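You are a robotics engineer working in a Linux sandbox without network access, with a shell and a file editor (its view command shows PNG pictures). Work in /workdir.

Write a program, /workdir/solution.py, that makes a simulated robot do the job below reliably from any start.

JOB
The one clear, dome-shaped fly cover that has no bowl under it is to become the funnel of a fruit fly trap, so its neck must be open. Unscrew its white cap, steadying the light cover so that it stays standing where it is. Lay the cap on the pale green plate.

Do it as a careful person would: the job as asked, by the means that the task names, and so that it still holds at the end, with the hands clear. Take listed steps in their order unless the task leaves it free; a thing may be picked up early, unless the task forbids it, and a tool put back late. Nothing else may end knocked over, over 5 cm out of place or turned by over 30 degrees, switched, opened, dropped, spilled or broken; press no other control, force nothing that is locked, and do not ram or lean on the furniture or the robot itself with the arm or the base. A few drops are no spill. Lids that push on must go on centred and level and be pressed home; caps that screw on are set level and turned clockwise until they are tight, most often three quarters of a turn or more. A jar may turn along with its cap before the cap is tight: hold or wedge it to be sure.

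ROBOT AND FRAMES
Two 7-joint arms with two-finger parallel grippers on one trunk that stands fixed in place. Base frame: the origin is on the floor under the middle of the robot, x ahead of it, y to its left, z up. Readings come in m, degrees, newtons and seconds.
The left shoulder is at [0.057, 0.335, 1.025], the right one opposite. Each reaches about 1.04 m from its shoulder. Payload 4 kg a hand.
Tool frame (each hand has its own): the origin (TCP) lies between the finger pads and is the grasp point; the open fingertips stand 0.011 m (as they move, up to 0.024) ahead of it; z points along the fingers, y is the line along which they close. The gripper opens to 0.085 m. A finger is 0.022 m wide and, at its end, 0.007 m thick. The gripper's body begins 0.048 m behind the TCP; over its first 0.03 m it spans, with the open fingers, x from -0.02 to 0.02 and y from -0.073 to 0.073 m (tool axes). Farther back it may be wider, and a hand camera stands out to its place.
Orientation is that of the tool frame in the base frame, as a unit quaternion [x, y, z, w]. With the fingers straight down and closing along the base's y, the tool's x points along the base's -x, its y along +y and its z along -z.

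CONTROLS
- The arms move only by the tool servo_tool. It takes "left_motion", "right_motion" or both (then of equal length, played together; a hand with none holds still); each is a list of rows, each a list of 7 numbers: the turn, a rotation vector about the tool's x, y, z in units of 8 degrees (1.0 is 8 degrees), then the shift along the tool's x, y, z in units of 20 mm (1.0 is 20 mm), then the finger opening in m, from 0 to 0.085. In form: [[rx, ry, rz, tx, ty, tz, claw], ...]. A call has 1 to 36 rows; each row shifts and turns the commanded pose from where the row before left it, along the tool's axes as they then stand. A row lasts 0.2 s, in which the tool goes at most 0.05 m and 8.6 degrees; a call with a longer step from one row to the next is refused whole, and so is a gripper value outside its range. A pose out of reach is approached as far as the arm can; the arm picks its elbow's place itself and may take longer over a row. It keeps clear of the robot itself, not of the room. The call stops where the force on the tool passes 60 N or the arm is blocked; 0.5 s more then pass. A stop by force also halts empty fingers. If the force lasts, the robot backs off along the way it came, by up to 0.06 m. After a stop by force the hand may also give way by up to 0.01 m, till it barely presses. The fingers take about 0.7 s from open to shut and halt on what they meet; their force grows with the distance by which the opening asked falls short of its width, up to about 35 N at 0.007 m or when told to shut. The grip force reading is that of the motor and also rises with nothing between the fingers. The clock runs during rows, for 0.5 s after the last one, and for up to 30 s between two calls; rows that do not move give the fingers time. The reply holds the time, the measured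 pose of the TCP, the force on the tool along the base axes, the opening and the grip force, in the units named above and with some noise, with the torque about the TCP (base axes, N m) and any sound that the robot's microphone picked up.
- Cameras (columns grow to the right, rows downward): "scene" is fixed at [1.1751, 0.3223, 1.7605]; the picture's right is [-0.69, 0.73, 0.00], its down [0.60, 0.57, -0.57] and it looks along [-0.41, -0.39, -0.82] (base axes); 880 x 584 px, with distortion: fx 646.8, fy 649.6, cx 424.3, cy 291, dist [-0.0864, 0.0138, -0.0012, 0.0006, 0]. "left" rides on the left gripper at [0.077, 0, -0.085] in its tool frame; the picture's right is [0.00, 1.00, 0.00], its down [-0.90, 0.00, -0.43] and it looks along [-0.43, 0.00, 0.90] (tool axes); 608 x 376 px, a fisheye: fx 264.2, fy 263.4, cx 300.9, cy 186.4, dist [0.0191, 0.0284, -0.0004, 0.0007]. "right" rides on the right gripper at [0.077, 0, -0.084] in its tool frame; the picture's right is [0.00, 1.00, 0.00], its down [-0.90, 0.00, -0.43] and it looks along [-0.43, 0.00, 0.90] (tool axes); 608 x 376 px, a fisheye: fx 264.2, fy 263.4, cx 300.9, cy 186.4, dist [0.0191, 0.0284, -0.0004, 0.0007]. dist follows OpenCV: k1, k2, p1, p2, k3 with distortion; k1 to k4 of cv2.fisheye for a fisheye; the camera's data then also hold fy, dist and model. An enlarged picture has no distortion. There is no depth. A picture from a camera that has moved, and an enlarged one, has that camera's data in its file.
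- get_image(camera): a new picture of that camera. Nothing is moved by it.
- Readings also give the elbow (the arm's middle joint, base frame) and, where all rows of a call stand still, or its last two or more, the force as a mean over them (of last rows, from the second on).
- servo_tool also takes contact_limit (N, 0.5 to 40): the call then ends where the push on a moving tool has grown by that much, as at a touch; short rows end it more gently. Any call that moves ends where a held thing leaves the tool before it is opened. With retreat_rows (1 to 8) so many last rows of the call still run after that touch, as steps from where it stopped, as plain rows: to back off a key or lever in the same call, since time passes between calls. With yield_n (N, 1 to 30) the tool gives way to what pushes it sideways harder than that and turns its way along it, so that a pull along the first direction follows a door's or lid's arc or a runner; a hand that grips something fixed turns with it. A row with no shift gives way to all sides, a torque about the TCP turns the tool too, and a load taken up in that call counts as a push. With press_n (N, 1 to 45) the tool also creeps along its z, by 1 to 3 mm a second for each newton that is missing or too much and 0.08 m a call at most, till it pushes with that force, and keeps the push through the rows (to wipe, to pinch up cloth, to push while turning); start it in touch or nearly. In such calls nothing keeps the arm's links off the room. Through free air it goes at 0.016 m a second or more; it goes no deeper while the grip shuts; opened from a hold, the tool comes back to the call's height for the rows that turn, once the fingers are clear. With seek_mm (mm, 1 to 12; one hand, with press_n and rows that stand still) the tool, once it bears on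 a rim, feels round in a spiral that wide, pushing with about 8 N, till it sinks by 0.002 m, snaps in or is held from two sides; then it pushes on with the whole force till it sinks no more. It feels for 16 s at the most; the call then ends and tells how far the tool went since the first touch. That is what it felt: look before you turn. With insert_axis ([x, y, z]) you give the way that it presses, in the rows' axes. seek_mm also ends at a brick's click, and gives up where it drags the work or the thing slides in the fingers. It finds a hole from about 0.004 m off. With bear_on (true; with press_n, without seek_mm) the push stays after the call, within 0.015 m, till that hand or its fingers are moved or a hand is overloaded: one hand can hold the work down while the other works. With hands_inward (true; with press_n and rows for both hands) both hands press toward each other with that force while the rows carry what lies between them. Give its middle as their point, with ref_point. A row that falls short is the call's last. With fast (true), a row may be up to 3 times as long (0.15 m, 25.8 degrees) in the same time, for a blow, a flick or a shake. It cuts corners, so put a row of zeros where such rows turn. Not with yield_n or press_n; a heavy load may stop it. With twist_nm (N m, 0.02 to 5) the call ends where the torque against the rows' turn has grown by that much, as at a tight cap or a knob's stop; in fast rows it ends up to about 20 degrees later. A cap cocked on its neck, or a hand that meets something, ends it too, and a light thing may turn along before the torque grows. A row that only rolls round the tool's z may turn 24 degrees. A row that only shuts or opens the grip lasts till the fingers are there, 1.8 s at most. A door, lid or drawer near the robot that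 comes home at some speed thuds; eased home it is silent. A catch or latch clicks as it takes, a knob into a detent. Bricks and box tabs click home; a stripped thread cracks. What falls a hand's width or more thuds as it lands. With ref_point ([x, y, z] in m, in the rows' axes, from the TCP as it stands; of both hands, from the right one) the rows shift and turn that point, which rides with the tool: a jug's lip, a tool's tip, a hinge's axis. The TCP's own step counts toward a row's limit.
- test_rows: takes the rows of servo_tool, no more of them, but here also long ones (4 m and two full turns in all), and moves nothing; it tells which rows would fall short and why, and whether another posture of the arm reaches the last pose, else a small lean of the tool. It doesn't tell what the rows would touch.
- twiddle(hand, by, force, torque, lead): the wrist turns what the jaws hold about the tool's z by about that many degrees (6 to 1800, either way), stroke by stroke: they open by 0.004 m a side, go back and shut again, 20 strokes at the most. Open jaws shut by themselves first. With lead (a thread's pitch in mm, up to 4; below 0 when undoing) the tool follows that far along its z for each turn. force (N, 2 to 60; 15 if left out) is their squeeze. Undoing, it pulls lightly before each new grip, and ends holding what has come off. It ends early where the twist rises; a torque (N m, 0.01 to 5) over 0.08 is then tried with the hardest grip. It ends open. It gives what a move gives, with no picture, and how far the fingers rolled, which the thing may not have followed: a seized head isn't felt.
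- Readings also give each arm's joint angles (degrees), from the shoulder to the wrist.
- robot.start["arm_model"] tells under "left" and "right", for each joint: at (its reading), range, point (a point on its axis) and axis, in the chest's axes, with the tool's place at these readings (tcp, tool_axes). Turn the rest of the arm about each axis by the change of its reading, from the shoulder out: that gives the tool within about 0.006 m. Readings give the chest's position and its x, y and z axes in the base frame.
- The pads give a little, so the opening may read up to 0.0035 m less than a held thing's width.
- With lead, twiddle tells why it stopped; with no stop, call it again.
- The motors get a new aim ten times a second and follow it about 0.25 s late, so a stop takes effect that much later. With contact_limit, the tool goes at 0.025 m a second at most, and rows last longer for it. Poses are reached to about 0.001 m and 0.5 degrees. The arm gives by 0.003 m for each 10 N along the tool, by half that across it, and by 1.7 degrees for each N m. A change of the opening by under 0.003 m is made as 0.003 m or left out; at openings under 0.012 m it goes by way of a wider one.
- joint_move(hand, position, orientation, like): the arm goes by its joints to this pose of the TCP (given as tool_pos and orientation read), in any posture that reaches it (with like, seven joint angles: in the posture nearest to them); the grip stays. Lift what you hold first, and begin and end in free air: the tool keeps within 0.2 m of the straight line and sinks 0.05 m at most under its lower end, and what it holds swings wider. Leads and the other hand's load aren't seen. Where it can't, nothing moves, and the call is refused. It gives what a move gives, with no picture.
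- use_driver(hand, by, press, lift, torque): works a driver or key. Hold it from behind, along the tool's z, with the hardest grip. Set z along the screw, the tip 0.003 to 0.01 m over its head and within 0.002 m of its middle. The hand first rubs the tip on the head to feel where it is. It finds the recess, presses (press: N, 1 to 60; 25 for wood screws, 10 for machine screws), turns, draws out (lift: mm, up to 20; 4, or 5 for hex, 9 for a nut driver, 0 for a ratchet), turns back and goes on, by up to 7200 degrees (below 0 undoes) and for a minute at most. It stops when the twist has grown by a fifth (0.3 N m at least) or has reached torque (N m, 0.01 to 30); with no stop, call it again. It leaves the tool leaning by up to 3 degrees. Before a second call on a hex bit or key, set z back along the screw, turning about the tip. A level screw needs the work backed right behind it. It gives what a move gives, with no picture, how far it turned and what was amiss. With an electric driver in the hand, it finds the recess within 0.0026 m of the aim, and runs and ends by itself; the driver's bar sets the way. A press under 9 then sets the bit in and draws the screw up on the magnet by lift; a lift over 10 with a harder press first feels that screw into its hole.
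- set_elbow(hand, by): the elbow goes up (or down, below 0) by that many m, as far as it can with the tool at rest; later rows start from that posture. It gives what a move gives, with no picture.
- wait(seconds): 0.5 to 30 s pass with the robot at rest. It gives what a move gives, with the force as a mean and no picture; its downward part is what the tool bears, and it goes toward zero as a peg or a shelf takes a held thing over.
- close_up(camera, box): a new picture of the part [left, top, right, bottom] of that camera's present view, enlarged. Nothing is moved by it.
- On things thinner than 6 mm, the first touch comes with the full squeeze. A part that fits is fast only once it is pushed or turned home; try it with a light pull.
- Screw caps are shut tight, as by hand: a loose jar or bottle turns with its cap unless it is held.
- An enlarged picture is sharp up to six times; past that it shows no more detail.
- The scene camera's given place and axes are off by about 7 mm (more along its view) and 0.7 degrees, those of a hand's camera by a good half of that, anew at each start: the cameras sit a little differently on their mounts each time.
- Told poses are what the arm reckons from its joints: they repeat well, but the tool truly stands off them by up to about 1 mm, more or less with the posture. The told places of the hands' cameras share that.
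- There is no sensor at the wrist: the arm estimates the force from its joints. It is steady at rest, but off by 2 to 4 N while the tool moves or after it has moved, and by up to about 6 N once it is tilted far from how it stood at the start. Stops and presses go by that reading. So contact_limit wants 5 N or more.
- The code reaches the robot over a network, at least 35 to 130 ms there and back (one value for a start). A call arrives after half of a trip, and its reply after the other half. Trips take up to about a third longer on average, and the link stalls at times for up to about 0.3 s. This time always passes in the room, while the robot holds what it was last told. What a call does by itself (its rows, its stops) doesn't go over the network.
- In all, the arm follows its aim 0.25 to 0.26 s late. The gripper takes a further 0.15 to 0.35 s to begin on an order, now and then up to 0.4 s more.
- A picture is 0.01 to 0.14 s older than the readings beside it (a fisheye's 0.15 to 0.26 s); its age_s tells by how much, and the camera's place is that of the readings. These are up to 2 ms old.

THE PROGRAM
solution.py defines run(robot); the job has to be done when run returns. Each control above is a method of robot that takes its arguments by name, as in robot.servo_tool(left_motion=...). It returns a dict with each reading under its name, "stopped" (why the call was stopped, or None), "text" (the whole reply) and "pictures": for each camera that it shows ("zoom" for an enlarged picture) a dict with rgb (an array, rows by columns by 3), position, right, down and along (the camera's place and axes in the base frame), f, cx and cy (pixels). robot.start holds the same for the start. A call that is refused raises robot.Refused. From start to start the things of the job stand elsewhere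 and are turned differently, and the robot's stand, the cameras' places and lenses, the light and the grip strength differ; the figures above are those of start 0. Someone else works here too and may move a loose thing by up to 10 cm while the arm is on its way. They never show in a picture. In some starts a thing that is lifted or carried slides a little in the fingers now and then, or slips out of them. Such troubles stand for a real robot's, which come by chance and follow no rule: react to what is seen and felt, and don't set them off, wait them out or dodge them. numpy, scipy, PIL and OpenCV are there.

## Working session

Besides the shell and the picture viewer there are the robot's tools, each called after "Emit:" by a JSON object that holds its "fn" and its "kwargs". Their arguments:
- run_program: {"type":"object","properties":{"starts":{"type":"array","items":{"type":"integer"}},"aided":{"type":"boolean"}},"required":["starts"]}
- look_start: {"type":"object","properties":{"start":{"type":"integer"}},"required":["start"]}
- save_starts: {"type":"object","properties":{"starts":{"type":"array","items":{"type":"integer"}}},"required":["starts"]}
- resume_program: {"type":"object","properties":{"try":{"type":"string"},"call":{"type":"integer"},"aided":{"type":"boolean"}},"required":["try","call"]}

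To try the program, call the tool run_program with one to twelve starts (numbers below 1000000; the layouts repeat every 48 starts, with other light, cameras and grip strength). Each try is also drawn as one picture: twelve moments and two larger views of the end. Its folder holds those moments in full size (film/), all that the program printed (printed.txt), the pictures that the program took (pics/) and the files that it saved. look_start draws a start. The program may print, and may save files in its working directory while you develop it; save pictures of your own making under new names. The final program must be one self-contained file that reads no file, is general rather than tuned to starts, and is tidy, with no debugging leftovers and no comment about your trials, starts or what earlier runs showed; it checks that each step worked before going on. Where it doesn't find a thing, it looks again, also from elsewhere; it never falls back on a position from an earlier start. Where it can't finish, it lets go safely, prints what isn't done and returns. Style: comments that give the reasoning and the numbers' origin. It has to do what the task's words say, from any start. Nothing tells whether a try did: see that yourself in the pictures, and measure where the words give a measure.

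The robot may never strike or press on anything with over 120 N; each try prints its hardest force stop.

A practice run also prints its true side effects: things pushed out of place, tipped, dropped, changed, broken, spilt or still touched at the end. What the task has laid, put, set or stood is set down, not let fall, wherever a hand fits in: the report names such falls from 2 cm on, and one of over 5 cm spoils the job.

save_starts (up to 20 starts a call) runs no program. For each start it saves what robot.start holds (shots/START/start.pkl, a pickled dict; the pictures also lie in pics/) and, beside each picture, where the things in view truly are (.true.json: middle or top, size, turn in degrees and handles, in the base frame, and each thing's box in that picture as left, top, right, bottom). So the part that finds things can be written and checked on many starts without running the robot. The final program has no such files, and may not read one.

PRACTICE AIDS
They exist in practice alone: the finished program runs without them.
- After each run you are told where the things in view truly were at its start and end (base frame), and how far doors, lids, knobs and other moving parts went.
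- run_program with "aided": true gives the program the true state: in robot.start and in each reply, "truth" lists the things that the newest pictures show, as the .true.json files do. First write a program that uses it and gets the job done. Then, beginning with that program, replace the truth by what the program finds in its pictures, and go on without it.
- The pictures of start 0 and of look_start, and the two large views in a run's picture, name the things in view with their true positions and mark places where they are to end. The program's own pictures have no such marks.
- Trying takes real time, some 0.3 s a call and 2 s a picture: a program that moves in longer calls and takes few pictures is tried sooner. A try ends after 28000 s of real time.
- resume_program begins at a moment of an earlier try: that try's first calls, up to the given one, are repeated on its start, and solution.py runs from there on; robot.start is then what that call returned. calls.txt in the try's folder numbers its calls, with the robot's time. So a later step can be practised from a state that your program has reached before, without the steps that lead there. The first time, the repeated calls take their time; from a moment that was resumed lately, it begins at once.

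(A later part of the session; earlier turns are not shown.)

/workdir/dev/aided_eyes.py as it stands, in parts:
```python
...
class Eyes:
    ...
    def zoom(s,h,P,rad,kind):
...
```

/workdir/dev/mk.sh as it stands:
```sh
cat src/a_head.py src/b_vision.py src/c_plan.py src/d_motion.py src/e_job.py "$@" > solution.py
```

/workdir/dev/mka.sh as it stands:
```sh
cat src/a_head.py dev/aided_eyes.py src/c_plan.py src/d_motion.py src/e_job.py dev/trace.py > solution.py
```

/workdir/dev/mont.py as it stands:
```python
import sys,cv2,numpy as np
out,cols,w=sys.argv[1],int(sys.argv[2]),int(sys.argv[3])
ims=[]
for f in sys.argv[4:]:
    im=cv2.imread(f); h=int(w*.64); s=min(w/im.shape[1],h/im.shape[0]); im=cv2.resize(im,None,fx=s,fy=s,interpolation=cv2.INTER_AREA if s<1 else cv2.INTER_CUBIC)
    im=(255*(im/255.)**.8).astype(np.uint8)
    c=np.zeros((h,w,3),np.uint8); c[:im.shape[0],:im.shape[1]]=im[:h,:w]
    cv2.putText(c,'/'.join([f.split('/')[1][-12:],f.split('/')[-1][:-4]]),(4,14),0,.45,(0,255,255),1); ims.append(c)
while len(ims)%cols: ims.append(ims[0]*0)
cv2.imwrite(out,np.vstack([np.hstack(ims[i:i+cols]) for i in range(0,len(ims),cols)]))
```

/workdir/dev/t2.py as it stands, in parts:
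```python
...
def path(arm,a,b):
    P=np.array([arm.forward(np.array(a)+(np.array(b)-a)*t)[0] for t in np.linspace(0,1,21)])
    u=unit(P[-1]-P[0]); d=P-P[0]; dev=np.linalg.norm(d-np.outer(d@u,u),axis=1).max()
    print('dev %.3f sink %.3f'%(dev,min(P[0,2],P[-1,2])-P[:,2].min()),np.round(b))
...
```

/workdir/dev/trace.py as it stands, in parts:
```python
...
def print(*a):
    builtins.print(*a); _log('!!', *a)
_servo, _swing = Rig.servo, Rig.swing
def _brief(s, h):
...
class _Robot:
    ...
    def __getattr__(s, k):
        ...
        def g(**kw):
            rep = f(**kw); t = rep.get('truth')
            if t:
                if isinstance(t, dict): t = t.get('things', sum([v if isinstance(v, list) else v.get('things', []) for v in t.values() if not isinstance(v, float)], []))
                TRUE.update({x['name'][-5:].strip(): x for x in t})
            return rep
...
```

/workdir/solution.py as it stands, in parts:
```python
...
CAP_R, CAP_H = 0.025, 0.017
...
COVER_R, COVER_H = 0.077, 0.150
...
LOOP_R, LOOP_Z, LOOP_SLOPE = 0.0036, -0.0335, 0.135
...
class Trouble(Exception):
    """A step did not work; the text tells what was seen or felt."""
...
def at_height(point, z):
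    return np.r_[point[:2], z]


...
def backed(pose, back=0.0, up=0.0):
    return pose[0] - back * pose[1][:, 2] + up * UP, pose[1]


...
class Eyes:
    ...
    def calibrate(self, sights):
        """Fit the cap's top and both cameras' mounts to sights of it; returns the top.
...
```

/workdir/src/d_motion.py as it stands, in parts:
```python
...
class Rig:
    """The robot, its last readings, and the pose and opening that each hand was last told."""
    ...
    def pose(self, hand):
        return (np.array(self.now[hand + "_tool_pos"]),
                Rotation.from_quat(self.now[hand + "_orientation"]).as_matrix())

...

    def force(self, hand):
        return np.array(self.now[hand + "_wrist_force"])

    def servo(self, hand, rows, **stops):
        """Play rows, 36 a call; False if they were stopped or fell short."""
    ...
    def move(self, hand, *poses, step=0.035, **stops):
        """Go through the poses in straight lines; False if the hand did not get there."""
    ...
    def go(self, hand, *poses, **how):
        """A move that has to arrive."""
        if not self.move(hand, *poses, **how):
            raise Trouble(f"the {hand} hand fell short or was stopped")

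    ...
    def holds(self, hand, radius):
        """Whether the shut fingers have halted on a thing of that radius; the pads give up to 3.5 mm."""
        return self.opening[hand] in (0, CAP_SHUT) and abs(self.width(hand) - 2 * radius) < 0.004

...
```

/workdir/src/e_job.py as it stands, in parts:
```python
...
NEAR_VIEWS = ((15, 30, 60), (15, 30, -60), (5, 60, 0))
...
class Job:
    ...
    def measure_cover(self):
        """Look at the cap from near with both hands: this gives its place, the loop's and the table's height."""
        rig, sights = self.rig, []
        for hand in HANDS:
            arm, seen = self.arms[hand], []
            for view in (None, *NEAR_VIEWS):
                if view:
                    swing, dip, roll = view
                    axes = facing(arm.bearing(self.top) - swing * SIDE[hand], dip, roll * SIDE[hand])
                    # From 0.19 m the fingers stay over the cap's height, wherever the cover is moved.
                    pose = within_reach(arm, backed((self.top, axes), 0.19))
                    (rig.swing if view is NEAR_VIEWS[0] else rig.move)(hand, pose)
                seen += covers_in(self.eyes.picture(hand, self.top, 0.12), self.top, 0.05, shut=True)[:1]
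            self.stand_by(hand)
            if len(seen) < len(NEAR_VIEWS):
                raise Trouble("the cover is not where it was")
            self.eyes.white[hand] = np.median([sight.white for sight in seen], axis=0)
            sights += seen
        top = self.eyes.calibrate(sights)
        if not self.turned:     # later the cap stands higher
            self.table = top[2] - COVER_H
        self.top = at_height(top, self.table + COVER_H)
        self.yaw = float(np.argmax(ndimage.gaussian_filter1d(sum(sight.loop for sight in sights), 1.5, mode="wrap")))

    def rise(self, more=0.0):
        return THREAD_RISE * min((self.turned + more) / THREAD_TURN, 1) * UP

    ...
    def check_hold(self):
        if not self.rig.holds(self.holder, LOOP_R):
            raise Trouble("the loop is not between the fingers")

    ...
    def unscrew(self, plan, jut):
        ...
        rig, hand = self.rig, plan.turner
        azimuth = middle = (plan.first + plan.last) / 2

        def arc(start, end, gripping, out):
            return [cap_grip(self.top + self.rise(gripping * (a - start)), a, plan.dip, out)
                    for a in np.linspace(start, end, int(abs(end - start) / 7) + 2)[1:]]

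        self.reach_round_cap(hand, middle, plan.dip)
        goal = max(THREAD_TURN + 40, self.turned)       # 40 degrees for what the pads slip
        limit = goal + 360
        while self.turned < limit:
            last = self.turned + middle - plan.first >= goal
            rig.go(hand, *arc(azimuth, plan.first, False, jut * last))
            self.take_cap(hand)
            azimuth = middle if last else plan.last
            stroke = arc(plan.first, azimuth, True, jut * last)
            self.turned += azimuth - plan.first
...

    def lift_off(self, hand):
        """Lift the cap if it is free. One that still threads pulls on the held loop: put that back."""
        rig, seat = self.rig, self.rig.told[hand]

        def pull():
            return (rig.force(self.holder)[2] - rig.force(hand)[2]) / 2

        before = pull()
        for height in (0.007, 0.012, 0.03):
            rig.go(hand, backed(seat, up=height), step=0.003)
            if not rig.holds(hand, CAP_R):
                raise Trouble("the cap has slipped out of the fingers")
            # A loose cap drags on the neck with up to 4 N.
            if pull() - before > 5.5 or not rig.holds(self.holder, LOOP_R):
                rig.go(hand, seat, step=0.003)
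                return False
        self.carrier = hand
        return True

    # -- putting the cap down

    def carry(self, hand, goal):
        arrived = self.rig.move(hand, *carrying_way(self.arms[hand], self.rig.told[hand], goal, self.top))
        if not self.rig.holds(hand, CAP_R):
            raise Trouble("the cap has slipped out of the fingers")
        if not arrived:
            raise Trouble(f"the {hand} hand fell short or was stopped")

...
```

```bash
cd /workdir && for s in 1025 1031 1032; do echo == $s; grep -B5 "## lift_off" runs/019_start$s/trace.txt | sed 's/ q\[[^]]*\]//; s/plate \[[^]]*\]//; s/ plate\[.*//' | cut -c1-210 | head -42; done
```

```text
== 1025
gr t244 l p[ 0.955 -0.006  0.907] e[-1.2  0.2  0.3] 0.2 F[0.3 1.1 2.6] w0.0496 gap30 oF [-2.8  1.4  2.8] oz 0.8778  ['stops so far: 1'] 
mv t245 l p[ 0.954 -0.008  0.908] e[-0.7  0.5  0.6] 0.2 F[1.7 0.9 0.1] w0.0496 gap25 oF [-4.1  1.1  1.9] oz 0.8778  ['stops so far: 1'] 
mv t246 l p[ 0.954 -0.008  0.911] e[-0.7  0.6 -2.9] 0.1 F[ 1.6  1.2 -3.3] w0.0496 gap25 oF [-2.5  2.6  2.5] oz 0.8810  ['stops so far: 1'] 
mv t248 l p[ 0.953 -0.008  0.911] e[-1.   0.6 -7.9] 0.2 F[ 1.7  0.5 -3. ] w0.0496 gap25 oF [-3.9  2.4  2.6] oz 0.8810  ['stops so far: 1'] 
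mv t249 l p[ 0.953 -0.008  0.913] e[ -1.6   0.6 -23.9] 1.2 F[ 3.3  0.3 -4.9] w0.0496 gap25 oF [-6.7  3.2  5. ] oz 0.8822  ['stops so far: 1'] 
## lift_off True top [ 0.9617 -0.0114  0.9002] yaw 268.0  turned 144  TRUE cover[0.959, -0.011, 0.824] y-91.0 t0
--
gr t357 l p[0.917 0.126 0.909] e[-0.2  0.3 -0.3] 0.2 F[1.3 1.1 2.1] w0.0496 gap40 oF [-5.5  2.8  4.3] oz 0.8767  ['stops so far: 1'] 
mv t359 l p[0.916 0.124 0.91 ] e[ 0.3  0.3 -0.1] 0.3 F[3.5 3.  1.3] w0.0496 gap31 oF [-3.6 -0.6  4.8] oz 0.8767  ['stops so far: 1'] 
mv t360 l p[0.916 0.123 0.913] e[-0.5  0.  -4.2] 0.7 F[ 4.   3.6 -4.2] w0.0496 gap31 oF [-6.1  1.8  6. ] oz 0.8786  ['stops so far: 1'] 
mv t362 l p[0.916 0.123 0.915] e[-0.3  0.1 -7.3] 1.1 F[ 3.5  3.4 -5.2] w0.0496 gap31 oF [-6.   0.2  7. ] oz 0.8804  ['stops so far: 1'] 
mv t364 l p[0.915 0.124 0.915] e[ -1.2   0.5 -25. ] 1.6 F[ 4.2  3.8 -5.5] w0.0496 gap31 oF [-5.9  1.7  7.6] oz 0.8801  ['stops so far: 1'] 
## lift_off True top [0.922  0.1211 0.9002] yaw 296.0  turned 170  TRUE cover[0.92, 0.123, 0.825] y-63.0 t1
--
mv t835 l p[0.838 0.202 0.911] e[-0.5  0.6  0.4] 0.7 F[1.6 3.4 0.8] w0.0500 gap33 oF [-6.   0.3  6. ] oz 0.8761  ['stops so far: 1'] 
mv t836 l p[0.838 0.203 0.913] e[-1.   1.1 -4.9] 0.6 F[ 2.9  2.9 -3. ] w0.0500 gap33 oF [-5.5  0.7  9.2] oz 0.8772  ['stops so far: 1'] 
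mv t837 l p[0.838 0.203 0.915] e[-1.2  1.6 -7.8] 1.0 F[ 3.7  3.3 -5.6] w0.0500 gap33 oF [-8.  -0.1  9.6] oz 0.8789  ['stops so far: 1'] 
mv t839 l p[0.838 0.203 0.924] e[ -1.3   1.6 -17. ] 1.9 F[  5.6   3.8 -11.1] w0.0500 gap32 oF [-7.3  1.7 11.2] oz 0.8861  ['stops so far: 1'] 
mv t842 l p[0.838 0.202 0.912] e[-0.6  0.1  1.2] 0.7 F[0.8 3.6 2.2] w0.0500 gap33 oF [-3.5  2.5  6.8] oz 0.8757  ['stops so far: 1'] 
## lift_off False top [0.8438 0.1998 0.9002] yaw 335.0  turned 196  TRUE cover[1.063, 0.469, 0.827] y-10.0 t0
--
mv t868 l p[0.836 0.198 0.912] e[-0.1  0.1  0.6] 0.7 F[ 2.9  3.8 -1.1] w0.0496 gap31 oF [-4.6 -0.6  6.8] oz 0.8767  ['stops so far: 1'] 
mv t869 l p[0.836 0.199 0.914] e[-0.4  0.9 -4.6] 0.6 F[ 3.3  3.1 -5.3] w0.0496 gap31 oF [-5.4  0.3  8.4] oz 0.8775  ['stops so far: 1'] 
mv t870 l p[0.835 0.199 0.916] e[-0.9  0.9 -7.2] 0.8 F[ 3.8  3.9 -7.9] w0.0496 gap31 oF [-6.4 -3.3  9.8] oz 0.8795  ['stops so far: 1'] 
mv t872 l p[0.835 0.2   0.925] e[ -1.1   1.7 -16.9] 1.6 F[  6.1   4.4 -13.7] w0.0496 gap31 oF [-6.6 -1.1 11.5] oz 0.8864  ['stops so far: 1'] 
mv t875 l p[0.836 0.198 0.913] e[-0.5  0.1  1.2] 0.5 F[-1.   3.1  3.5] w0.0496 gap31 oF [-5.3  2.   7.7] oz 0.8761  ['stops so far: 1'] 
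## lift_off False top [0.841  0.1965 0.9002] yaw 335.0  turned 326  TRUE cover[1.063, 0.469, 0.827] y-10.0 t0
--
gr t899 l p[0.836 0.199 0.912] e[-0.3  1.2  0.1] 0.3 F[0.1 1.2 1.1] w0.0496 gap39 oF [-6.9  1.5  7.1] oz 0.8760  ['stops so far: 1'] 
mv t900 l p[0.835 0.197 0.912] e[-0.1  1.2  0. ] 0.2 F[3.5 4.4 0.1] w0.0496 gap30 oF [-6.5 -2.   7.2] oz 0.8760  ['stops so far: 1'] 
mv t902 l p[0.834 0.197 0.917] e[-0.4  0.8 -2.1] 0.7 F[ 2.9  2.1 -3.2] w0.0496 gap31 oF [-4.9 -1.2  7.3] oz 0.8760  ['stops so far: 1'] 
mv t903 l p[0.834 0.196 0.924] e[-0.3 -0.2  0.1] 0.7 F[1.  1.7 0.4] w0.0496 gap32 oF [-3.2  1.9  5.1] oz 0.8760  ['stops so far: 1'] 
mv t905 l p[0.835 0.197 0.942] e[0.5 0.5 0.1] 0.6 F[ 0.2  0.9 -0.8] w0.0496 gap40 oF [-3.2  1.9  5.2] oz 0.8760  ['stops so far: 1'] 
## lift_off True top [0.8399 0.1944 0.9002] yaw 335.0  turned 456  TRUE cover[1.063, 0.469, 0.827] y-10.0 t0
== 1031
gr t124 r p[0.706 0.145 0.905] e[-0.8 -0.1  0.3] 0.3 F[1.2 2.7 2.5] w0.0496 gap35 oF [-0.2 -2.9  1.6] oz 0.8754   
mv t126 r p[0.708 0.141 0.905] e[-0.5 -0.7  0.3] 0.4 F[3.1 0.2 2.2] w0.0496 gap44 oF [ 0.3 -2.1  0.8] oz 0.8753   
mv t127 r p[0.708 0.141 0.907] e[-0.6 -0.6 -4.7] 0.7 F[ 3.   0.4 -5.3] w0.0496 gap44 oF [-0.4 -2.1  1.9] oz 0.8757   
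mv t128 r p[0.708 0.141 0.912] e[-0.2 -1.  -5.1] 0.9 F[  3.4   0.5 -10.3] w0.0496 gap44 oF [-0.4 -1.8  6.1] oz 0.8800   
mv t130 r p[0.708 0.142 0.906] e[-0.1 -0.1  1.5] 0.1 F[0.6 0.5 0.7] w0.0496 gap44 oF [-0.2 -3.6  0.5] oz 0.8755   
## lift_off False top [0.715  0.1464 0.9001] yaw 8.0  turned 130  TRUE cover[0.713, 0.146, 0.824] y9.0 t0
--
gr t154 r p[0.706 0.145 0.906] e[-0.5 -0.4  0.2] 0.3 F[2.2 1.8 1.6] w0.0496 gap35 oF [ 0.2 -2.6  0.6] oz 0.8754   
mv t156 r p[0.708 0.142 0.907] e[-0.7  0.1  0.3] 0.2 F[2.5 0.1 0.6] w0.0496 gap44 oF [ 1.1 -2.4 -0.4] oz 0.8754   
mv t157 r p[0.708 0.142 0.91 ] e[-0.3  0.2 -4. ] 0.6 F[ 2.5  1.1 -6.4] w0.0496 gap44 oF [-0.6 -1.7  3.4] oz 0.8773   
mv t158 r p[0.709 0.142 0.914] e[ 0.4  0.3 -4.3] 0.8 F[ 3.4  0.8 -9.6] w0.0496 gap44 oF [-0.2 -1.8  5.9] oz 0.8796   
mv t160 r p[0.709 0.142 0.909] e[0.4 0.2 2.9] 0.5 F[1.1 0.4 2. ] w0.0496 gap44 oF [ 0.7 -3.   2. ] oz 0.8757   
## lift_off False top [0.715  0.1463 0.9001] yaw 8.0  turned 260  TRUE cover[0.712, 0.146, 0.824] y9.0 t0
--
gr t186 r p[0.708 0.144 0.907] e[0.1 0.  0.2] 0.1 F[2.  1.4 1.3] w0.0496 gap35 oF [-1.2 -3.1  1. ] oz 0.8754   
mv t187 r p[0.708 0.141 0.906] e[-1.2  0.5 -0.8] 0.3 F[ 4.4 -0.1  0. ] w0.0496 gap44 oF [-1.3 -3.3  0.6] oz 0.8754   
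mv t188 r p[0.709 0.14  0.913] e[-0.1 -0.1 -0.4] 0.3 F[ 3.3 -1.4 -1.1] w0.0496 gap45 oF [-0.6 -3.2  0.3] oz 0.8754   
mv t189 r p[0.71  0.14  0.918] e[-0.   0.1 -0.3] 0.2 F[ 3.8 -0.8 -0.6] w0.0496 gap46 oF [-0.7 -3.2 -0.1] oz 0.8754   
mv t191 r p[0.709 0.14  0.936] e[-0.9 -0.2 -1.1] 0.2 F[ 3.9 -0.1 -0.8] w0.0496 gap54 oF [-0.7 -3.2 -0.1] oz 0.8754   
## lift_off True top [0.7163 0.145  0.9001] yaw 8.0  turned 390  TRUE cover[0.713, 0.144, 0.824] y10.0 t1
== 1032
gr t111 l p[0.728 0.08  0.909] e[ 0.3 -0.4  0.4] 0.4 F[-0.3  0.8 -1.5] w0.0496 gap42 oF [ 0.4 -2.8 -2.1] oz 0.8760   
mv t113 l p[0.727 0.078 0.91 ] e[ 0.7 -0.7  0.7] 0.3 F[-1.7  0.6 -0.9] w0.0496 gap33 oF [-0.4 -2.6 -1.6] oz 0.8760   
mv t115 l p[0.726 0.078 0.912] e[ 0.  -0.8 -3.4] 0.4 F[-0.4  1.2 -5.9] w0.0496 gap33 oF [-2.  -2.7  1.3] oz 0.8781   
mv t116 l p[0.726 0.079 0.916] e[ 0.3 -0.3 -5.4] 0.7 F[ 0.3  1.7 -8.1] w0.0496 gap33 oF [-2.3 -2.5  3.3] oz 0.8809   
mv t117 l p[0.726 0.076 0.91 ] e[-0.4 -2.6  0.8] 0.3 F[-3.7 -0.5  0.6] w0.0496 gap31 oF [ 2.3  0.3 -1.2] oz 0.8759   
## lift_off False top [0.7303 0.0755 0.899 ] yaw 288.0  turned 130  TRUE cover[0.731, 0.075, 0.824] y-72.0 t0
--
gr t139 l p[0.726 0.078 0.91 ] e[-0.3  0.4  0.1] 0.2 F[-1.4  1.3 -1.1] w0.0496 gap41 oF [ 0.9 -1.2 -2.5] oz 0.8759   
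mv t140 l p[0.724 0.077 0.91 ] e[-0.5  0.5  0. ] 0.3 F[-1.4  0.4 -1.7] w0.0496 gap33 oF [ 1.4 -2.5 -2.5] oz 0.8759   
mv t142 l p[0.725 0.076 0.915] e[ 0.1 -0.1 -2.2] 0.6 F[ 0.2  1.5 -6.6] w0.0496 gap33 oF [-0.5 -2.9  2.3] oz 0.8797   
mv t142 l p[0.725 0.076 0.919] e[ 0.3  0.1 -3.7] 0.9 F[  0.1   1.4 -10.2] w0.0496 gap33 oF [-1.7 -3.8  5.2] oz 0.8826   
mv t144 l p[0.725 0.076 0.911] e[ 0.  -0.2  0.3] 0.3 F[-0.8  0.6 -1. ] w0.0496 gap32 oF [ 1.2 -2.8 -1.3] oz 0.8758   
## lift_off False top [0.7289 0.0727 0.899 ] yaw 288.0  turned 260  TRUE cover[0.729, 0.072, 0.824] y-71.0 t0
--
gr t165 l p[0.726 0.078 0.911] e[-0.5  0.5  0.4] 0.5 F[-1.   0.9 -1.4] w0.0496 gap41 oF [-0.1 -1.4 -2.4] oz 0.8756   
mv t166 l p[0.724 0.076 0.911] e[-0.2  0.3  0.9] 0.1 F[-1.   0.  -0.9] w0.0496 gap33 oF [ 0.2 -1.5 -2.7] oz 0.8756   
mv t168 l p[0.724 0.076 0.917] e[-0.5  0.1 -0.1] 0.1 F[-1.1 -0.1 -1.1] w0.0496 gap36 oF [ 0.2 -1.4 -2.7] oz 0.8757   
mv t169 l p[0.724 0.076 0.923] e[-0.5  0.1  0.4] 0.0 F[-0.6  0.  -2. ] w0.0496 gap38 oF [ 0.2 -1.5 -2.6] oz 0.8757   
mv t171 l p[0.725 0.076 0.941] e[0.3 0.5 0.5] 0.0 F[-1.4 -1.3 -1.9] w0.0496 gap45 oF [ 0.1 -1.4 -2.6] oz 0.8757   
## lift_off True top [0.7286 0.0726 0.899 ] yaw 288.0  turned 390  TRUE cover[0.729, 0.072, 0.824] y-70.0 t0
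```

View /workdir/runs/019_start1025/film.png

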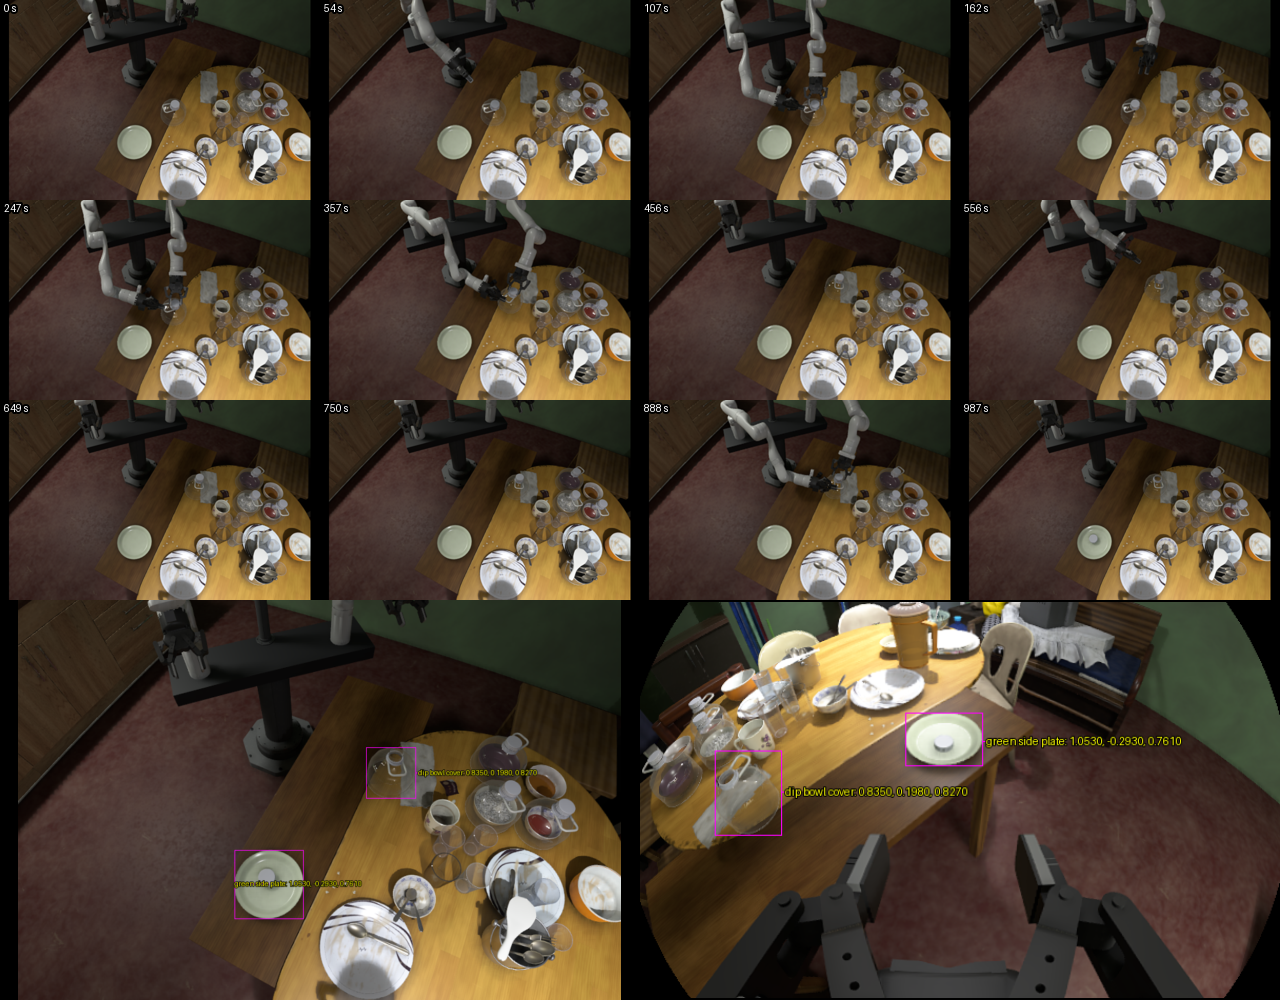

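```bash
cd /workdir && sed 's/plate \[[^]]*\]//; s/ plate\[.*//' runs/019_start1025/trace.txt | grep -v agreed | cut -c1-420 | sed -n '14,50p'
```

```text
## find_plate  top [ 0.9618 -0.014   0.9002] yaw 270.0  turned 0  TRUE cover[0.96, -0.012, 0.823] y-91.0 t0
   plan {'merit': 144, 'holder': 'right', 'turner': 'left', 'spot': (0.068, -0.008), 'azimuth': 54, 'dip': 32, 'first': -45, 'last': 3}
jm t82 r p[ 0.917 -0.135  1.031] e[0. 0. 0.] 0.0 F[-4.8  2.7  2.3] w0.0853 q[ -2  68   9  46  76 -63  27] gap495 
mv t83 r p[ 0.915 -0.134  1.002] e[-0.7  0.5 -0.4] 0.4 F[-5.3  3.   3.4] w0.0189 q[ -2  70   8  45  76 -63  29] gap501 oF [ 2.   2.8 -0.2] oz 1.1499   
## cap_on_cover [ 0.9622 -0.0134  0.9002] top [ 0.9618 -0.014   0.9002] yaw 270.0  turned 0  TRUE cover[0.96, -0.012, 0.823] y-91.0 t0
mv t90 r p[ 0.916 -0.134  0.883] e[-0.2 -0.  -0. ] 0.4 F[-3.9  2.8  3. ] w0.0189 q[ -3  81   7  42  72 -64  38] gap546 oF [ 1.9  2.8 -0.1] oz 1.1499   
## cap_on_cover [ 0.9622 -0.0135  0.9002] top [ 0.9618 -0.014   0.9002] yaw 270.0  turned 0  TRUE cover[0.96, -0.012, 0.823] y-91.0 t0
mv t94 r p[ 0.945 -0.094  0.876] e[-0.5  0.4 -1.6] 0.4 F[-5.  -0.2  0.5] w0.0189 q[  0  88   9  26  73 -59  28] gap530 oF [ 2.1  2.7 -0.1] oz 1.1499   
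gr t95 r p[ 0.945 -0.094  0.878] e[-0.3 -0.   0.2] 0.3 F[-4.7 -1.5  1.8] w0.0071 q[  0  88   8  27  73 -59  29] gap530 oF [ 2.1  2.8 -0.1] oz 1.1499   
jm t100 l p[0.915 0.004 1.031] e[0. 0. 0.] 0.0 F[1.7 3.3 1.4] w0.0853 q[21 55  0 47  1 19 -1] gap113 
mv t102 l p[0.914 0.004 0.99 ] e[-0.3  0.3 -1.5] 0.4 F[1.1 2.  3.2] w0.0624 q[20 57 -2 51  1 14  0] gap92 oF [-3.1  0.9  5.4] oz 0.8776   
## cap_on_cover [ 0.9627 -0.0131  0.9002] top [ 0.9618 -0.014   0.9002] yaw 270.0  turned 0  TRUE cover[0.96, -0.012, 0.824] y-91.0 t0
mv t107 l p[ 0.956 -0.01   0.905] e[ 0.1  0.7 -0.2] 0.4 F[-0.7  2.3  1.9] w0.0624 q[21 70  0 38  1 14 -1] gap20 oF [-3.6  1.7  5.5] oz 0.8776   
mv t109 l p[ 0.957 -0.007  0.905] e[-0.1  0.2 -0.2] 0.3 F[0.4 1.4 2.6] w0.0624 q[  8  82 -40  15   2  38  47] gap28 oF [-2.6  1.4  6. ] oz 0.8776   
gr t110 l p[ 0.957 -0.007  0.905] e[-0.3  0.2 -0.4] 0.2 F[0.1 1.8 2.6] w0.0491 q[  8  82 -40  15   2  38  47] gap29 oF [-2.4  2.3  5.6] oz 0.8776   
mv t113 l p[ 0.955 -0.013  0.906] e[-0.2  0.9 -0.3] 0.1 F[0.9 2.7 0. ] w0.0491 q[ 35  80  46  17  -8  38 -45] gap25 oF [-3.3  2.5  5.7] oz 0.8778   
gr t114 l p[ 0.955 -0.013  0.906] e[-0.2  1.  -0. ] 0.1 F[ 1.5  3.  -0.4] w0.0624 q[ 35  80  46  17  -8  38 -45] gap21 oF [-4.3  2.2  6. ] oz 0.8778   
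## cap_on_cover [ 0.9624 -0.012   0.9002] top [ 0.9627 -0.0131  0.9002] yaw 270.0  turned 48  TRUE cover[0.96, -0.012, 0.824] y-91.0 t0
mv t118 l p[ 0.957 -0.006  0.906] e[ 0.1  0.4 -0.4] 0.3 F[1.3 1.4 3.5] w0.0624 q[  8  82 -42  15   4  38  47] gap29 oF [-5.1  1.1  5.8] oz 0.8779   
gr t120 l p[ 0.957 -0.007  0.906] e[-0.2 -0.1 -0.5] 0.2 F[1.  1.3 3.6] w0.0496 q[  8  82 -42  16   4  38  47] gap29 oF [-5.3  1.1  5. ] oz 0.8779   
mv t122 l p[ 0.955 -0.013  0.906] e[ 0.1 -0.4 -0.2] 0.4 F[-0.5  0.3 -4.1] w0.0496 q[ 35  81  48  17 -10  38 -44] gap25 oF [-1.7  3.5  3.7] oz 0.8779   
gr t124 l p[ 0.954 -0.012  0.907] e[0.  0.1 0.2] 0.4 F[ 0.4  2.1 -0.9] w0.0624 q[ 35  80  47  18 -10  38 -44] gap21 oF [-3.2  2.9  4.2] oz 0.8779   
## cap_on_cover [ 0.9623 -0.0124  0.9002] top [ 0.9624 -0.012   0.9002] yaw 270.0  turned 96  TRUE cover[0.961, -0.011, 0.824] y-92.0 t1
mv t128 l p[ 0.956 -0.008  0.907] e[-0.8 -0.7  0.1] 0.4 F[1.1 2.9 1.6] w0.0624 q[  8  82 -41  17   2  37  47] gap28 oF [-2.8  3.1  5.3] oz 0.8779   
gr t129 l p[ 0.956 -0.007  0.907] e[-0.7  0.   0.3] 0.4 F[1.7 3.7 2.2] w0.0496 q[  8  82 -41  17   2  36  47] gap30 oF [-3.8  2.6  4.7] oz 0.8779   
mv t132 l p[ 0.954 -0.01   0.907] e[-0.4 -0.7  0.1] 0.5 F[1.6 1.1 1.6] w0.0496 q[21 70  2 38 -6 13  5] gap24 oF [-3.4  2.8  5.8] oz 0.8780   
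mv t133 l p[ 0.955 -0.01   0.908] e[-0.1 -0.2 -6.1] 0.1 F[ 0.6  1.4 -1.1] w0.0496 q[21 70  2 38 -6 14  4] gap25 oF [-3.5  0.8  4.8] oz 0.8783   
mv t134 l p[ 0.954 -0.01   0.908] e[ -0.5   0.1 -11. ] 0.2 F[ 0.7  0.7 -0.5] w0.0496 q[21 70  2 38 -6 14  4] gap24 oF [-3.4  0.7  4.7] oz 0.8783   
mv t136 l p[ 0.953 -0.009  0.909] e[0. 0. 0.] 0.0 F[ 1.   2.4 -1.2] w0.0496 q[22 70  3 37 -6 16  4] gap25 oF [-3.   1.   3.8] oz 0.8788 stopped in row 7 (left hand): the arm was blocked; the commanded pose is now the measured one ['stops so far: 1'] SHORT
!! Trouble: the left hand fell short or was stopped.
gr t137 l p[ 0.953 -0.009  0.909] e[ 0.   0.2 -0.2] 0.0 F[2.2 3.8 1.7] w0.0624 q[22 70  3 37 -6 16  4] gap20 oF [-3.9  1.1  3.9] oz 0.8780  ['stops so far: 1'] 
mv t139 l p[0.914 0.007 1.03 ] e[-0.4  0.8 -0.7] 0.1 F[ 0.   2.9 -0.1] w0.0624 q[22 55  3 47 -5 21  3] gap116 oF [-4.4  0.9  1.3] oz 0.8783  ['stops so far: 1'] 
jm t144 l p[0.55  0.33  1.151] e[0. 0. 0.] 0.0 F[ 2.6  2.2 -0.6] w0.0624 q[  1  -8   1 124   1   4  -1] gap532 
gr t145 r p[ 0.944 -0.092  0.879] e[-1.5  1.7  1.3] 0.7 F[-4.2  2.6  2. ] w0.0189 q[  0  87   9  27  74 -59  28] gap531 oF [ 2.7  2.2 -0.6] oz 1.1497  ['stops so far: 1'] 
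mv t147 r p[ 0.916 -0.133  1.031] e[0.4 1.2 1. ] 0.9 F[-3.7  2.6  1.7] w0.0189 q[ -1  68  10  44  77 -63  24] gap500 oF [ 2.4  2.4 -0.2] oz 1.1498  ['stops so far: 1'] 
jm t152 r p[ 0.55 -0.33  1.15] e[0. 0. 0.] 0.0 F[-1.5  3.3  1. ] w0.0189 q[  2  -8   2 124   6   4  -5] gap522 
## find_cover sc 1.64 top [ 0.9627 -0.012   0.9002] yaw 270.0  turned 120  TRUE cover[0.959, -0.011, 0.823] y-91.0 t0
```

```bash
cd /workdir && sed 's/plate \[[^]]*\]//; s/ plate\[.*//' runs/019_start1025/trace.txt | grep -v "^mv\|^gr" | cut -c1-230 | awk '/Trouble: the cover is not/{n++} n>=1 && n<=3' | head -60; grep -n "cover is not" runs/019_start1025/trace.txt
```

```text
!! Trouble: the cover is not where it was.
   agreed 2.93 s 1.77 [0.838 0.215 0.9  ] l 1.15 [0.849 0.2   0.9  ]
   agreed 0.00
## find_cover sc 1.15 top [0.8488 0.2002 0.9002] yaw 296.0  turned 170  TRUE cover[0.843, 0.205, 0.827] y-26.0 t3
jm t441 l p[0.698 0.268 0.994] e[0. 0. 0.] 0.0 F[3.2 2.9 2.8] w0.0624 q[ -8  29  -1 113  60 -31  22] gap497 
jm t454 l p[0.55 0.33 1.15] e[0. 0. 0.] 0.0 F[ 2.1  1.  -1.2] w0.0624 q[ -2  -8  -2 124  -6   4   6] gap522 
jm t461 r p[0.74  0.076 0.995] e[0. 0. 0.] 0.0 F[-2.8  0.1  2.7] w0.0189 q[ 24  43   3  82  84 -25 -11] gap216 
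jm t480 r p[ 0.55 -0.33  1.15] e[0. 0. 0.] 0.0 F[-1.2  2.4  1.1] w0.0189 q[  0  -8   0 124  -2   4   2] gap522 
!! Trouble: the cover is not where it was.
   agreed 2.92 s 1.75 [0.838 0.215 0.9  ] l 1.17 [0.85 0.2  0.9 ]
   agreed 0.00
## find_cover sc 1.17 top [0.8497 0.1996 0.9002] yaw 296.0  turned 170  TRUE cover[0.843, 0.205, 0.827] y-26.0 t3
jm t488 l p[0.7   0.268 0.994] e[0. 0. 0.] 0.0 F[0.6 3.9 2. ] w0.0624 q[ -9  29  -2 112  59 -31  22] gap497 
jm t502 l p[0.55  0.331 1.15 ] e[0. 0. 0.] 0.0 F[2.1 1.1 0. ] w0.0624 q[  2  -8   2 124   0   4   0] gap523 
jm t508 r p[0.741 0.076 0.995] e[0. 0. 0.] 0.0 F[-4.2  0.3  1.6] w0.0189 q[ 23  43   3  82  82 -25  -9] gap217 
jm t528 r p[ 0.55 -0.33  1.15] e[0. 0. 0.] 0.0 F[-1.3  3.9  0.9] w0.0189 q[  1  -8   1 124  -2   4   2] gap522 
!! Trouble: the cover is not where it was.
   agreed 2.86 s 1.75 [0.838 0.215 0.9  ] l 1.11 [0.851 0.199 0.9  ]
   agreed 0.00
## find_cover sc 1.11 top [0.8505 0.1988 0.9002] yaw 296.0  turned 170  TRUE cover[0.843, 0.205, 0.827] y-26.0 t3
jm t536 l p[0.7   0.267 0.995] e[0. 0. 0.] 0.0 F[2.5 1.7 2. ] w0.0624 q[ -8  29  -2 112  59 -30  23] gap497 
jm t550 l p[0.55 0.33 1.15] e[0. 0. 0.] 0.0 F[ 1.4  2.7 -0.9] w0.0624 q[ -2  -8  -2 124  -5   4   5] gap522 
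jm t556 r p[0.742 0.075 0.995] e[0. 0. 0.] 0.0 F[-4.5  0.7  2.4] w0.0189 q[ 23  43   2  82  85 -25 -11] gap219 
jm t575 r p[ 0.549 -0.33   1.15 ] e[0. 0. 0.] 0.0 F[-2.4  0.9  3. ] w0.0189 q[  0  -8   1 124 -10   4  10] gap522 
   calib [ 0.8436  0.2006  0.9038  0.0069  0.0033  0.0024 -0.0011 -0.1116 -0.0849  0.1215  0.0029  0.003  -0.004   0.1311  0.121   0.1079] [0.8 1.3 0.9 0.5 0.5 0.6] [-0.8  1.   0.4 -2.6 -0.1  1.5]
## measure_cover  top [0.8436 0.2006 0.9002] yaw 335.0  turned 170  TRUE cover[0.843, 0.205, 0.827] y-26.0 t3
   agreed 5.67 s 1.92 [ 1.056 -0.287  0.75 ] l 1.82 [ 1.05  -0.286  0.75 ] r 1.93 [ 1.051 -0.292  0.75 ]
## find_plate  top [0.8436 0.2006 0.9002] yaw 335.0  turned 170  TRUE cover[0.843, 0.205, 0.827] y-26.0 t3
   plan {'merit': 148, 'holder': 'right', 'turner': 'left', 'spot': (0.0636, -0.021), 'azimuth': 54, 'dip': 60, 'first': -45, 'last': 7}
jm t583 r p[0.854 0.103 1.03 ] e[0. 0. 0.] 0.0 F[-4.5  0.7  1.9] w0.0189 q[ 18  65   4  60  50 -52  55] gap282 
## cap_on_cover [0.8465 0.1995 0.9002] top [0.8436 0.2006 0.9002] yaw 335.0  turned 170  TRUE cover[0.843, 0.205, 0.827] y-26.0 t3
## cap_on_cover  top [0.8436 0.2006 0.9002] yaw 335.0  turned 170  TRUE cover[1.063, 0.469, 0.827] y-10.0 t0
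## cap_on_cover  top [0.8436 0.2006 0.9002] yaw 335.0  turned 170  TRUE cover[1.063, 0.469, 0.827] y-10.0 t0
153:!! Trouble: the cover is not where it was.
165:!! Trouble: the cover is not where it was.
177:!! Trouble: the cover is not where it was.
200:!! Trouble: the cover is not where it was.
226:!! Trouble: the cover is not where it was.
252:!! Trouble: the cover is not where it was.
```

```bash
cd /workdir && grep -n "close_up\|get_image" runs/019_start1025/calls.txt | head -3; python - <<'E'
import glob,json,os
fs=sorted(glob.glob('runs/019_start1025/pics/*zoom.json'),key=lambda f:int(os.path.basename(f).split('_')[0]))
print(len(fs)); print(open(fs[0]).read()[:600])
print([os.path.basename(f)[:3] for f in fs])
E
grep -n "^ *2[3-9][0-9]" runs/019_start1025/calls.txt | cut -c1-90 | head -50
```

```text
3:3 15.7 s get_image
5:5 16.8 s get_image
7:7 17.9 s get_image
113
{"position": [0.5152, 0.3299, 1.2606], "right": [0.0024, -1.0, 0.0008], "down": [-0.8236, -0.0024, -0.5673], "along": [0.5673, 0.0007, -0.8236], "f": 1106.4, "cx": -445.0, "cy": 663.6, "age_s": 0.171}
['012', '016', '020', '023', '027', '031', '035', '038', '050', '054', '062', '071', '078', '101', '105', '108', '112', '116', '119', '123', '126', '138', '141', '148', '174', '177', '181', '184', '187', '191', '194', '197', '208', '212', '218', '244', '247', '250', '253', '257', '260', '263', '266', '275', '278', '281', '284', '288', '291', '294', '297', '306', '309', '312', '315', '318', '322', '325', '328', '336', '339', '342', '345', '348', '352', '355', '358', '368', '371', '373', '383', '386', '389', '392', '395', '398', '402', '405', '415', '418', '420', '430', '433', '436', '439', '442', '445', '448', '452', '462', '465', '467', '477', '480', '483', '486', '489', '492', '495', '498', '509', '512',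 '518', '530', '536', '542', '552', '558', '565', '588', '593', '598', '613']
230:230 423.0 s close_up
231:231 432.4 s joint_move
232:232 432.5 s get_image
233:233 433.6 s wait
234:234 433.6 s get_image
235:235 434.7 s wait
236:236 434.8 s get_image
237:237 436.9 s wait
238:238 437.0 s close_up
239:239 441.1 s joint_move
240:240 442.2 s wait
241:241 442.2 s close_up
242:242 445.9 s servo_tool
243:243 446.9 s wait
244:244 447.0 s close_up
245:245 449.4 s servo_tool
246:246 450.5 s wait
247:247 450.5 s close_up
248:248 454.5 s joint_move
249:249 455.5 s wait
250:250 455.6 s close_up
251:251 460.8 s joint_move
252:252 461.9 s wait
253:253 461.9 s close_up
254:254 465.7 s servo_tool
255:255 466.8 s wait
256:256 466.8 s close_up
257:257 469.2 s servo_tool
258:258 470.3 s wait
259:259 470.4 s close_up
260:260 479.6 s joint_move
261:261 479.6 s get_image
262:262 480.7 s wait
263:263 480.8 s get_image
264:264 481.8 s wait
265:265 481.9 s get_image
266:266 484.2 s wait
267:267 484.2 s close_up
268:268 488.2 s joint_move
269:269 489.3 s wait
270:270 489.4 s close_up
271:271 493.2 s servo_tool
272:272 494.2 s wait
273:273 494.3 s close_up
274:274 496.6 s servo_tool
275:275 497.7 s wait
276:276 497.7 s close_up
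277:277 501.6 s joint_move
278:278 502.7 s wait
279:279 502.8 s close_up
```

```bash
cd /workdir/runs/019_start1025/pics && cd /workdir && python dev/mont.py /tmp/m.png 4 360 $(for n in 275 278 281 284 288 291 294 297 368 371 373 415; do echo runs/019_start1025/pics/${n}_zoom.png; done)
```

```text
(no output)
```

View /tmp/m.png

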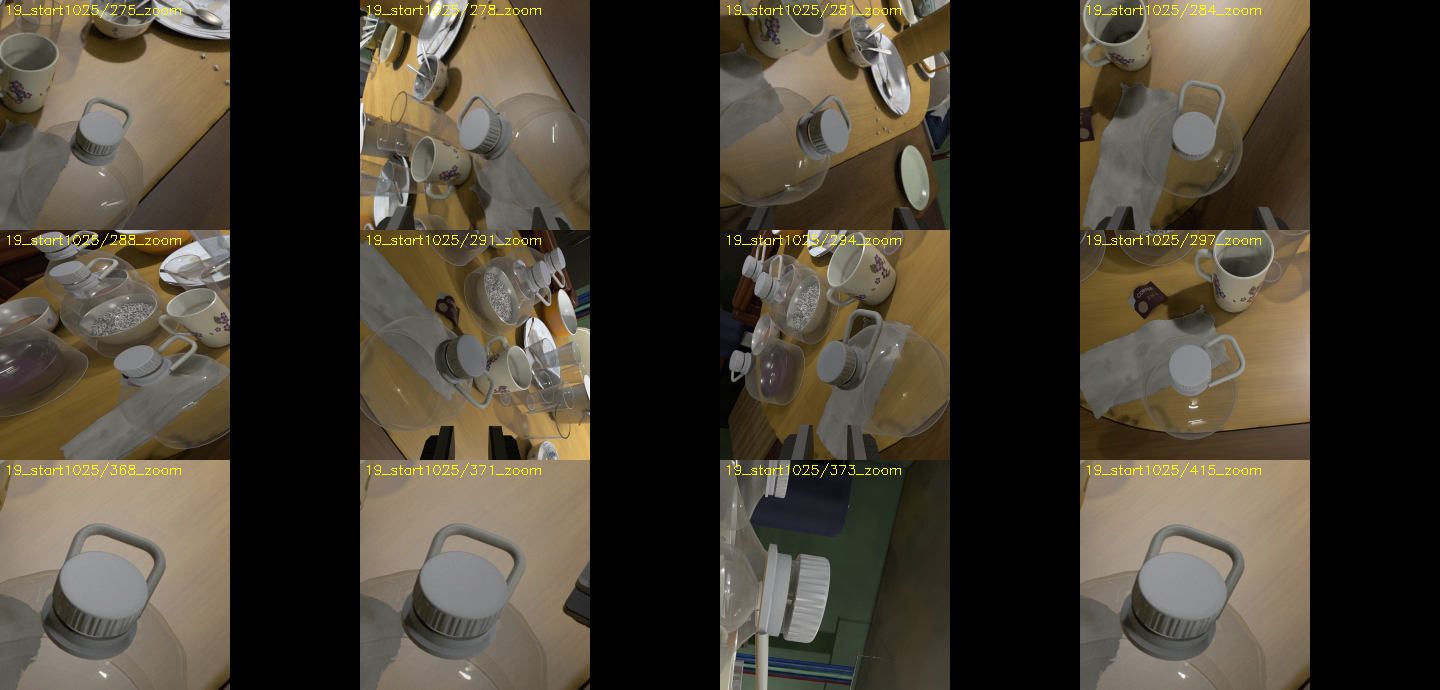

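```bash
cd /workdir && python - <<'E'
p='src/e_job.py'; s=open(p).read()
a=s.index('    def lift_off(self, hand):'); b=s.index('    # -- putting the cap down')
s=s[:a]+'''    def lift_off(self, hand):
        """Lift the cap if it is free. One that still threads keeps the two hands together,
        which their heights show far better than their forces, as a stretched arm pulls weakly."""
        rig, seat = self.rig, self.rig.told[hand]

        def apart():
            return rig.pose(hand)[0][2] - rig.pose(self.holder)[0][2]

        before = apart()
        for height in (0.01, 0.03):
            rig.move(hand, backed(seat, up=height), step=0.003)
            if not rig.holds(hand, CAP_R):
                raise Trouble("the cap has slipped out of the fingers")
            # The loop gives up to 3 mm in its pinch; a free cap that drags on the neck lags as much.
            if apart() - before < 0.6 * height or not rig.holds(self.holder, LOOP_R):
                rig.go(hand, seat, step=0.003)
                self.check_hold()
                return False
        self.carrier = hand
        return True

'''+s[b:]
s=s.replace('''            if len(seen) < len(NEAR_VIEWS):
''','''            if len(seen) < 2:
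''')
s=s.replace('''        top = self.eyes.calibrate(sights)
        if not self.turned:     # later the cap stands higher
            self.table = top[2] - COVER_H
        self.top = at_height(top, self.table + COVER_H)
''','''        self.top = self.eyes.calibrate(sights) - self.rise()
        if not self.turned:     # later on, the cap's rise is only reckoned
            self.table = self.top[2] - COVER_H
''')
open(p,'w').write(s)
p='src/d_motion.py'; s=open(p).read()
s=s.replace('''    def force(self, hand):
        return np.array(self.now[hand + "_wrist_force"])

''','')
open(p,'w').write(s)
p='dev/trace.py'; s=open(p).read()
s=s.replace("_servo, _swing = Rig.servo, Rig.swing","Rig.force = lambda s, h: np.array(s.now[h + '_wrist_force'])\n_servo, _swing = Rig.servo, Rig.swing")
s=s.replace("TRUE.update({x['name'][-5:].strip(): x for x in t})","TRUE.update({x['name'][-5:].strip(): x for x in t if x['name'].startswith(('dip bowl cover', 'green side'))})")
open(p,'w').write(s)
E
grep -n "\.force(" src/*.py; sh dev/mk.sh dev/trace.py && sed -i 's/goal = max(THREAD_TURN + 40, self.turned)/goal = max(100, self.turned)/' solution.py && grep -n "goal = max" solution.py
```

```text
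1061:        goal = max(100, self.turned)       # 40 degrees for what the pads slip
```

Emit:
{"fn": "run_program", "kwargs": {"starts": [1025,1038,1052], "aided": true}}

```text
start 1025: the program ran to its end; ended at 262 s after 146 calls; force stops 0; side effects: none; picture: runs/020_start1025/film.png
truly, at the start (base frame, m): dip bowl cover middle [0.96, -0.012, 0.823], turned -91.0 degrees; green side plate middle [1.053, -0.293, 0.761], turned 84.0 degrees
truly, at the end (base frame, m): dip bowl cover middle [0.96, -0.013, 0.823], turned -92.0 degrees; green side plate middle [1.053, -0.293, 0.761], turned 84.0 degrees
Done: the cover stands with its neck open, and its cap lies on the plate.

start 1038: the program ran to its end; ended at 276 s after 148 calls; force stops 0; side effects: none; picture: runs/020_start1038/film.png
truly, at the start (base frame, m): dip bowl cover middle [0.976, 0.114, 0.823], turned -61.0 degrees; green side plate middle [1.028, -0.157, 0.761], turned 40.0 degrees
truly, at the end (base frame, m): dip bowl cover middle [0.977, 0.114, 0.823], turned -62.0 degrees; green side plate middle [1.028, -0.157, 0.761], turned 40.0 degrees
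Done: the cover stands with its neck open, and its cap lies on the plate.

start 1052: the program ran to its end; ended at 212 s after 126 calls; force stops 0; side effects: none; picture: runs/020_start1052/film.png
truly, at the start (base frame, m): dip bowl cover middle [0.804, 0.08, 0.823], turned 11.0 degrees; green side plate middle [1.134, -0.244, 0.761], turned -44.0 degrees; dip bowl cover cap middle [0.804, 0.08, 0.892], turned 11.0 degrees
truly, at the end (base frame, m): dip bowl cover middle [0.804, 0.08, 0.823], turned 12.0 degrees; green side plate middle [1.134, -0.244, 0.761], turned -44.0 degrees
Done: the cover stands with its neck open, and its cap lies on the plate.
```

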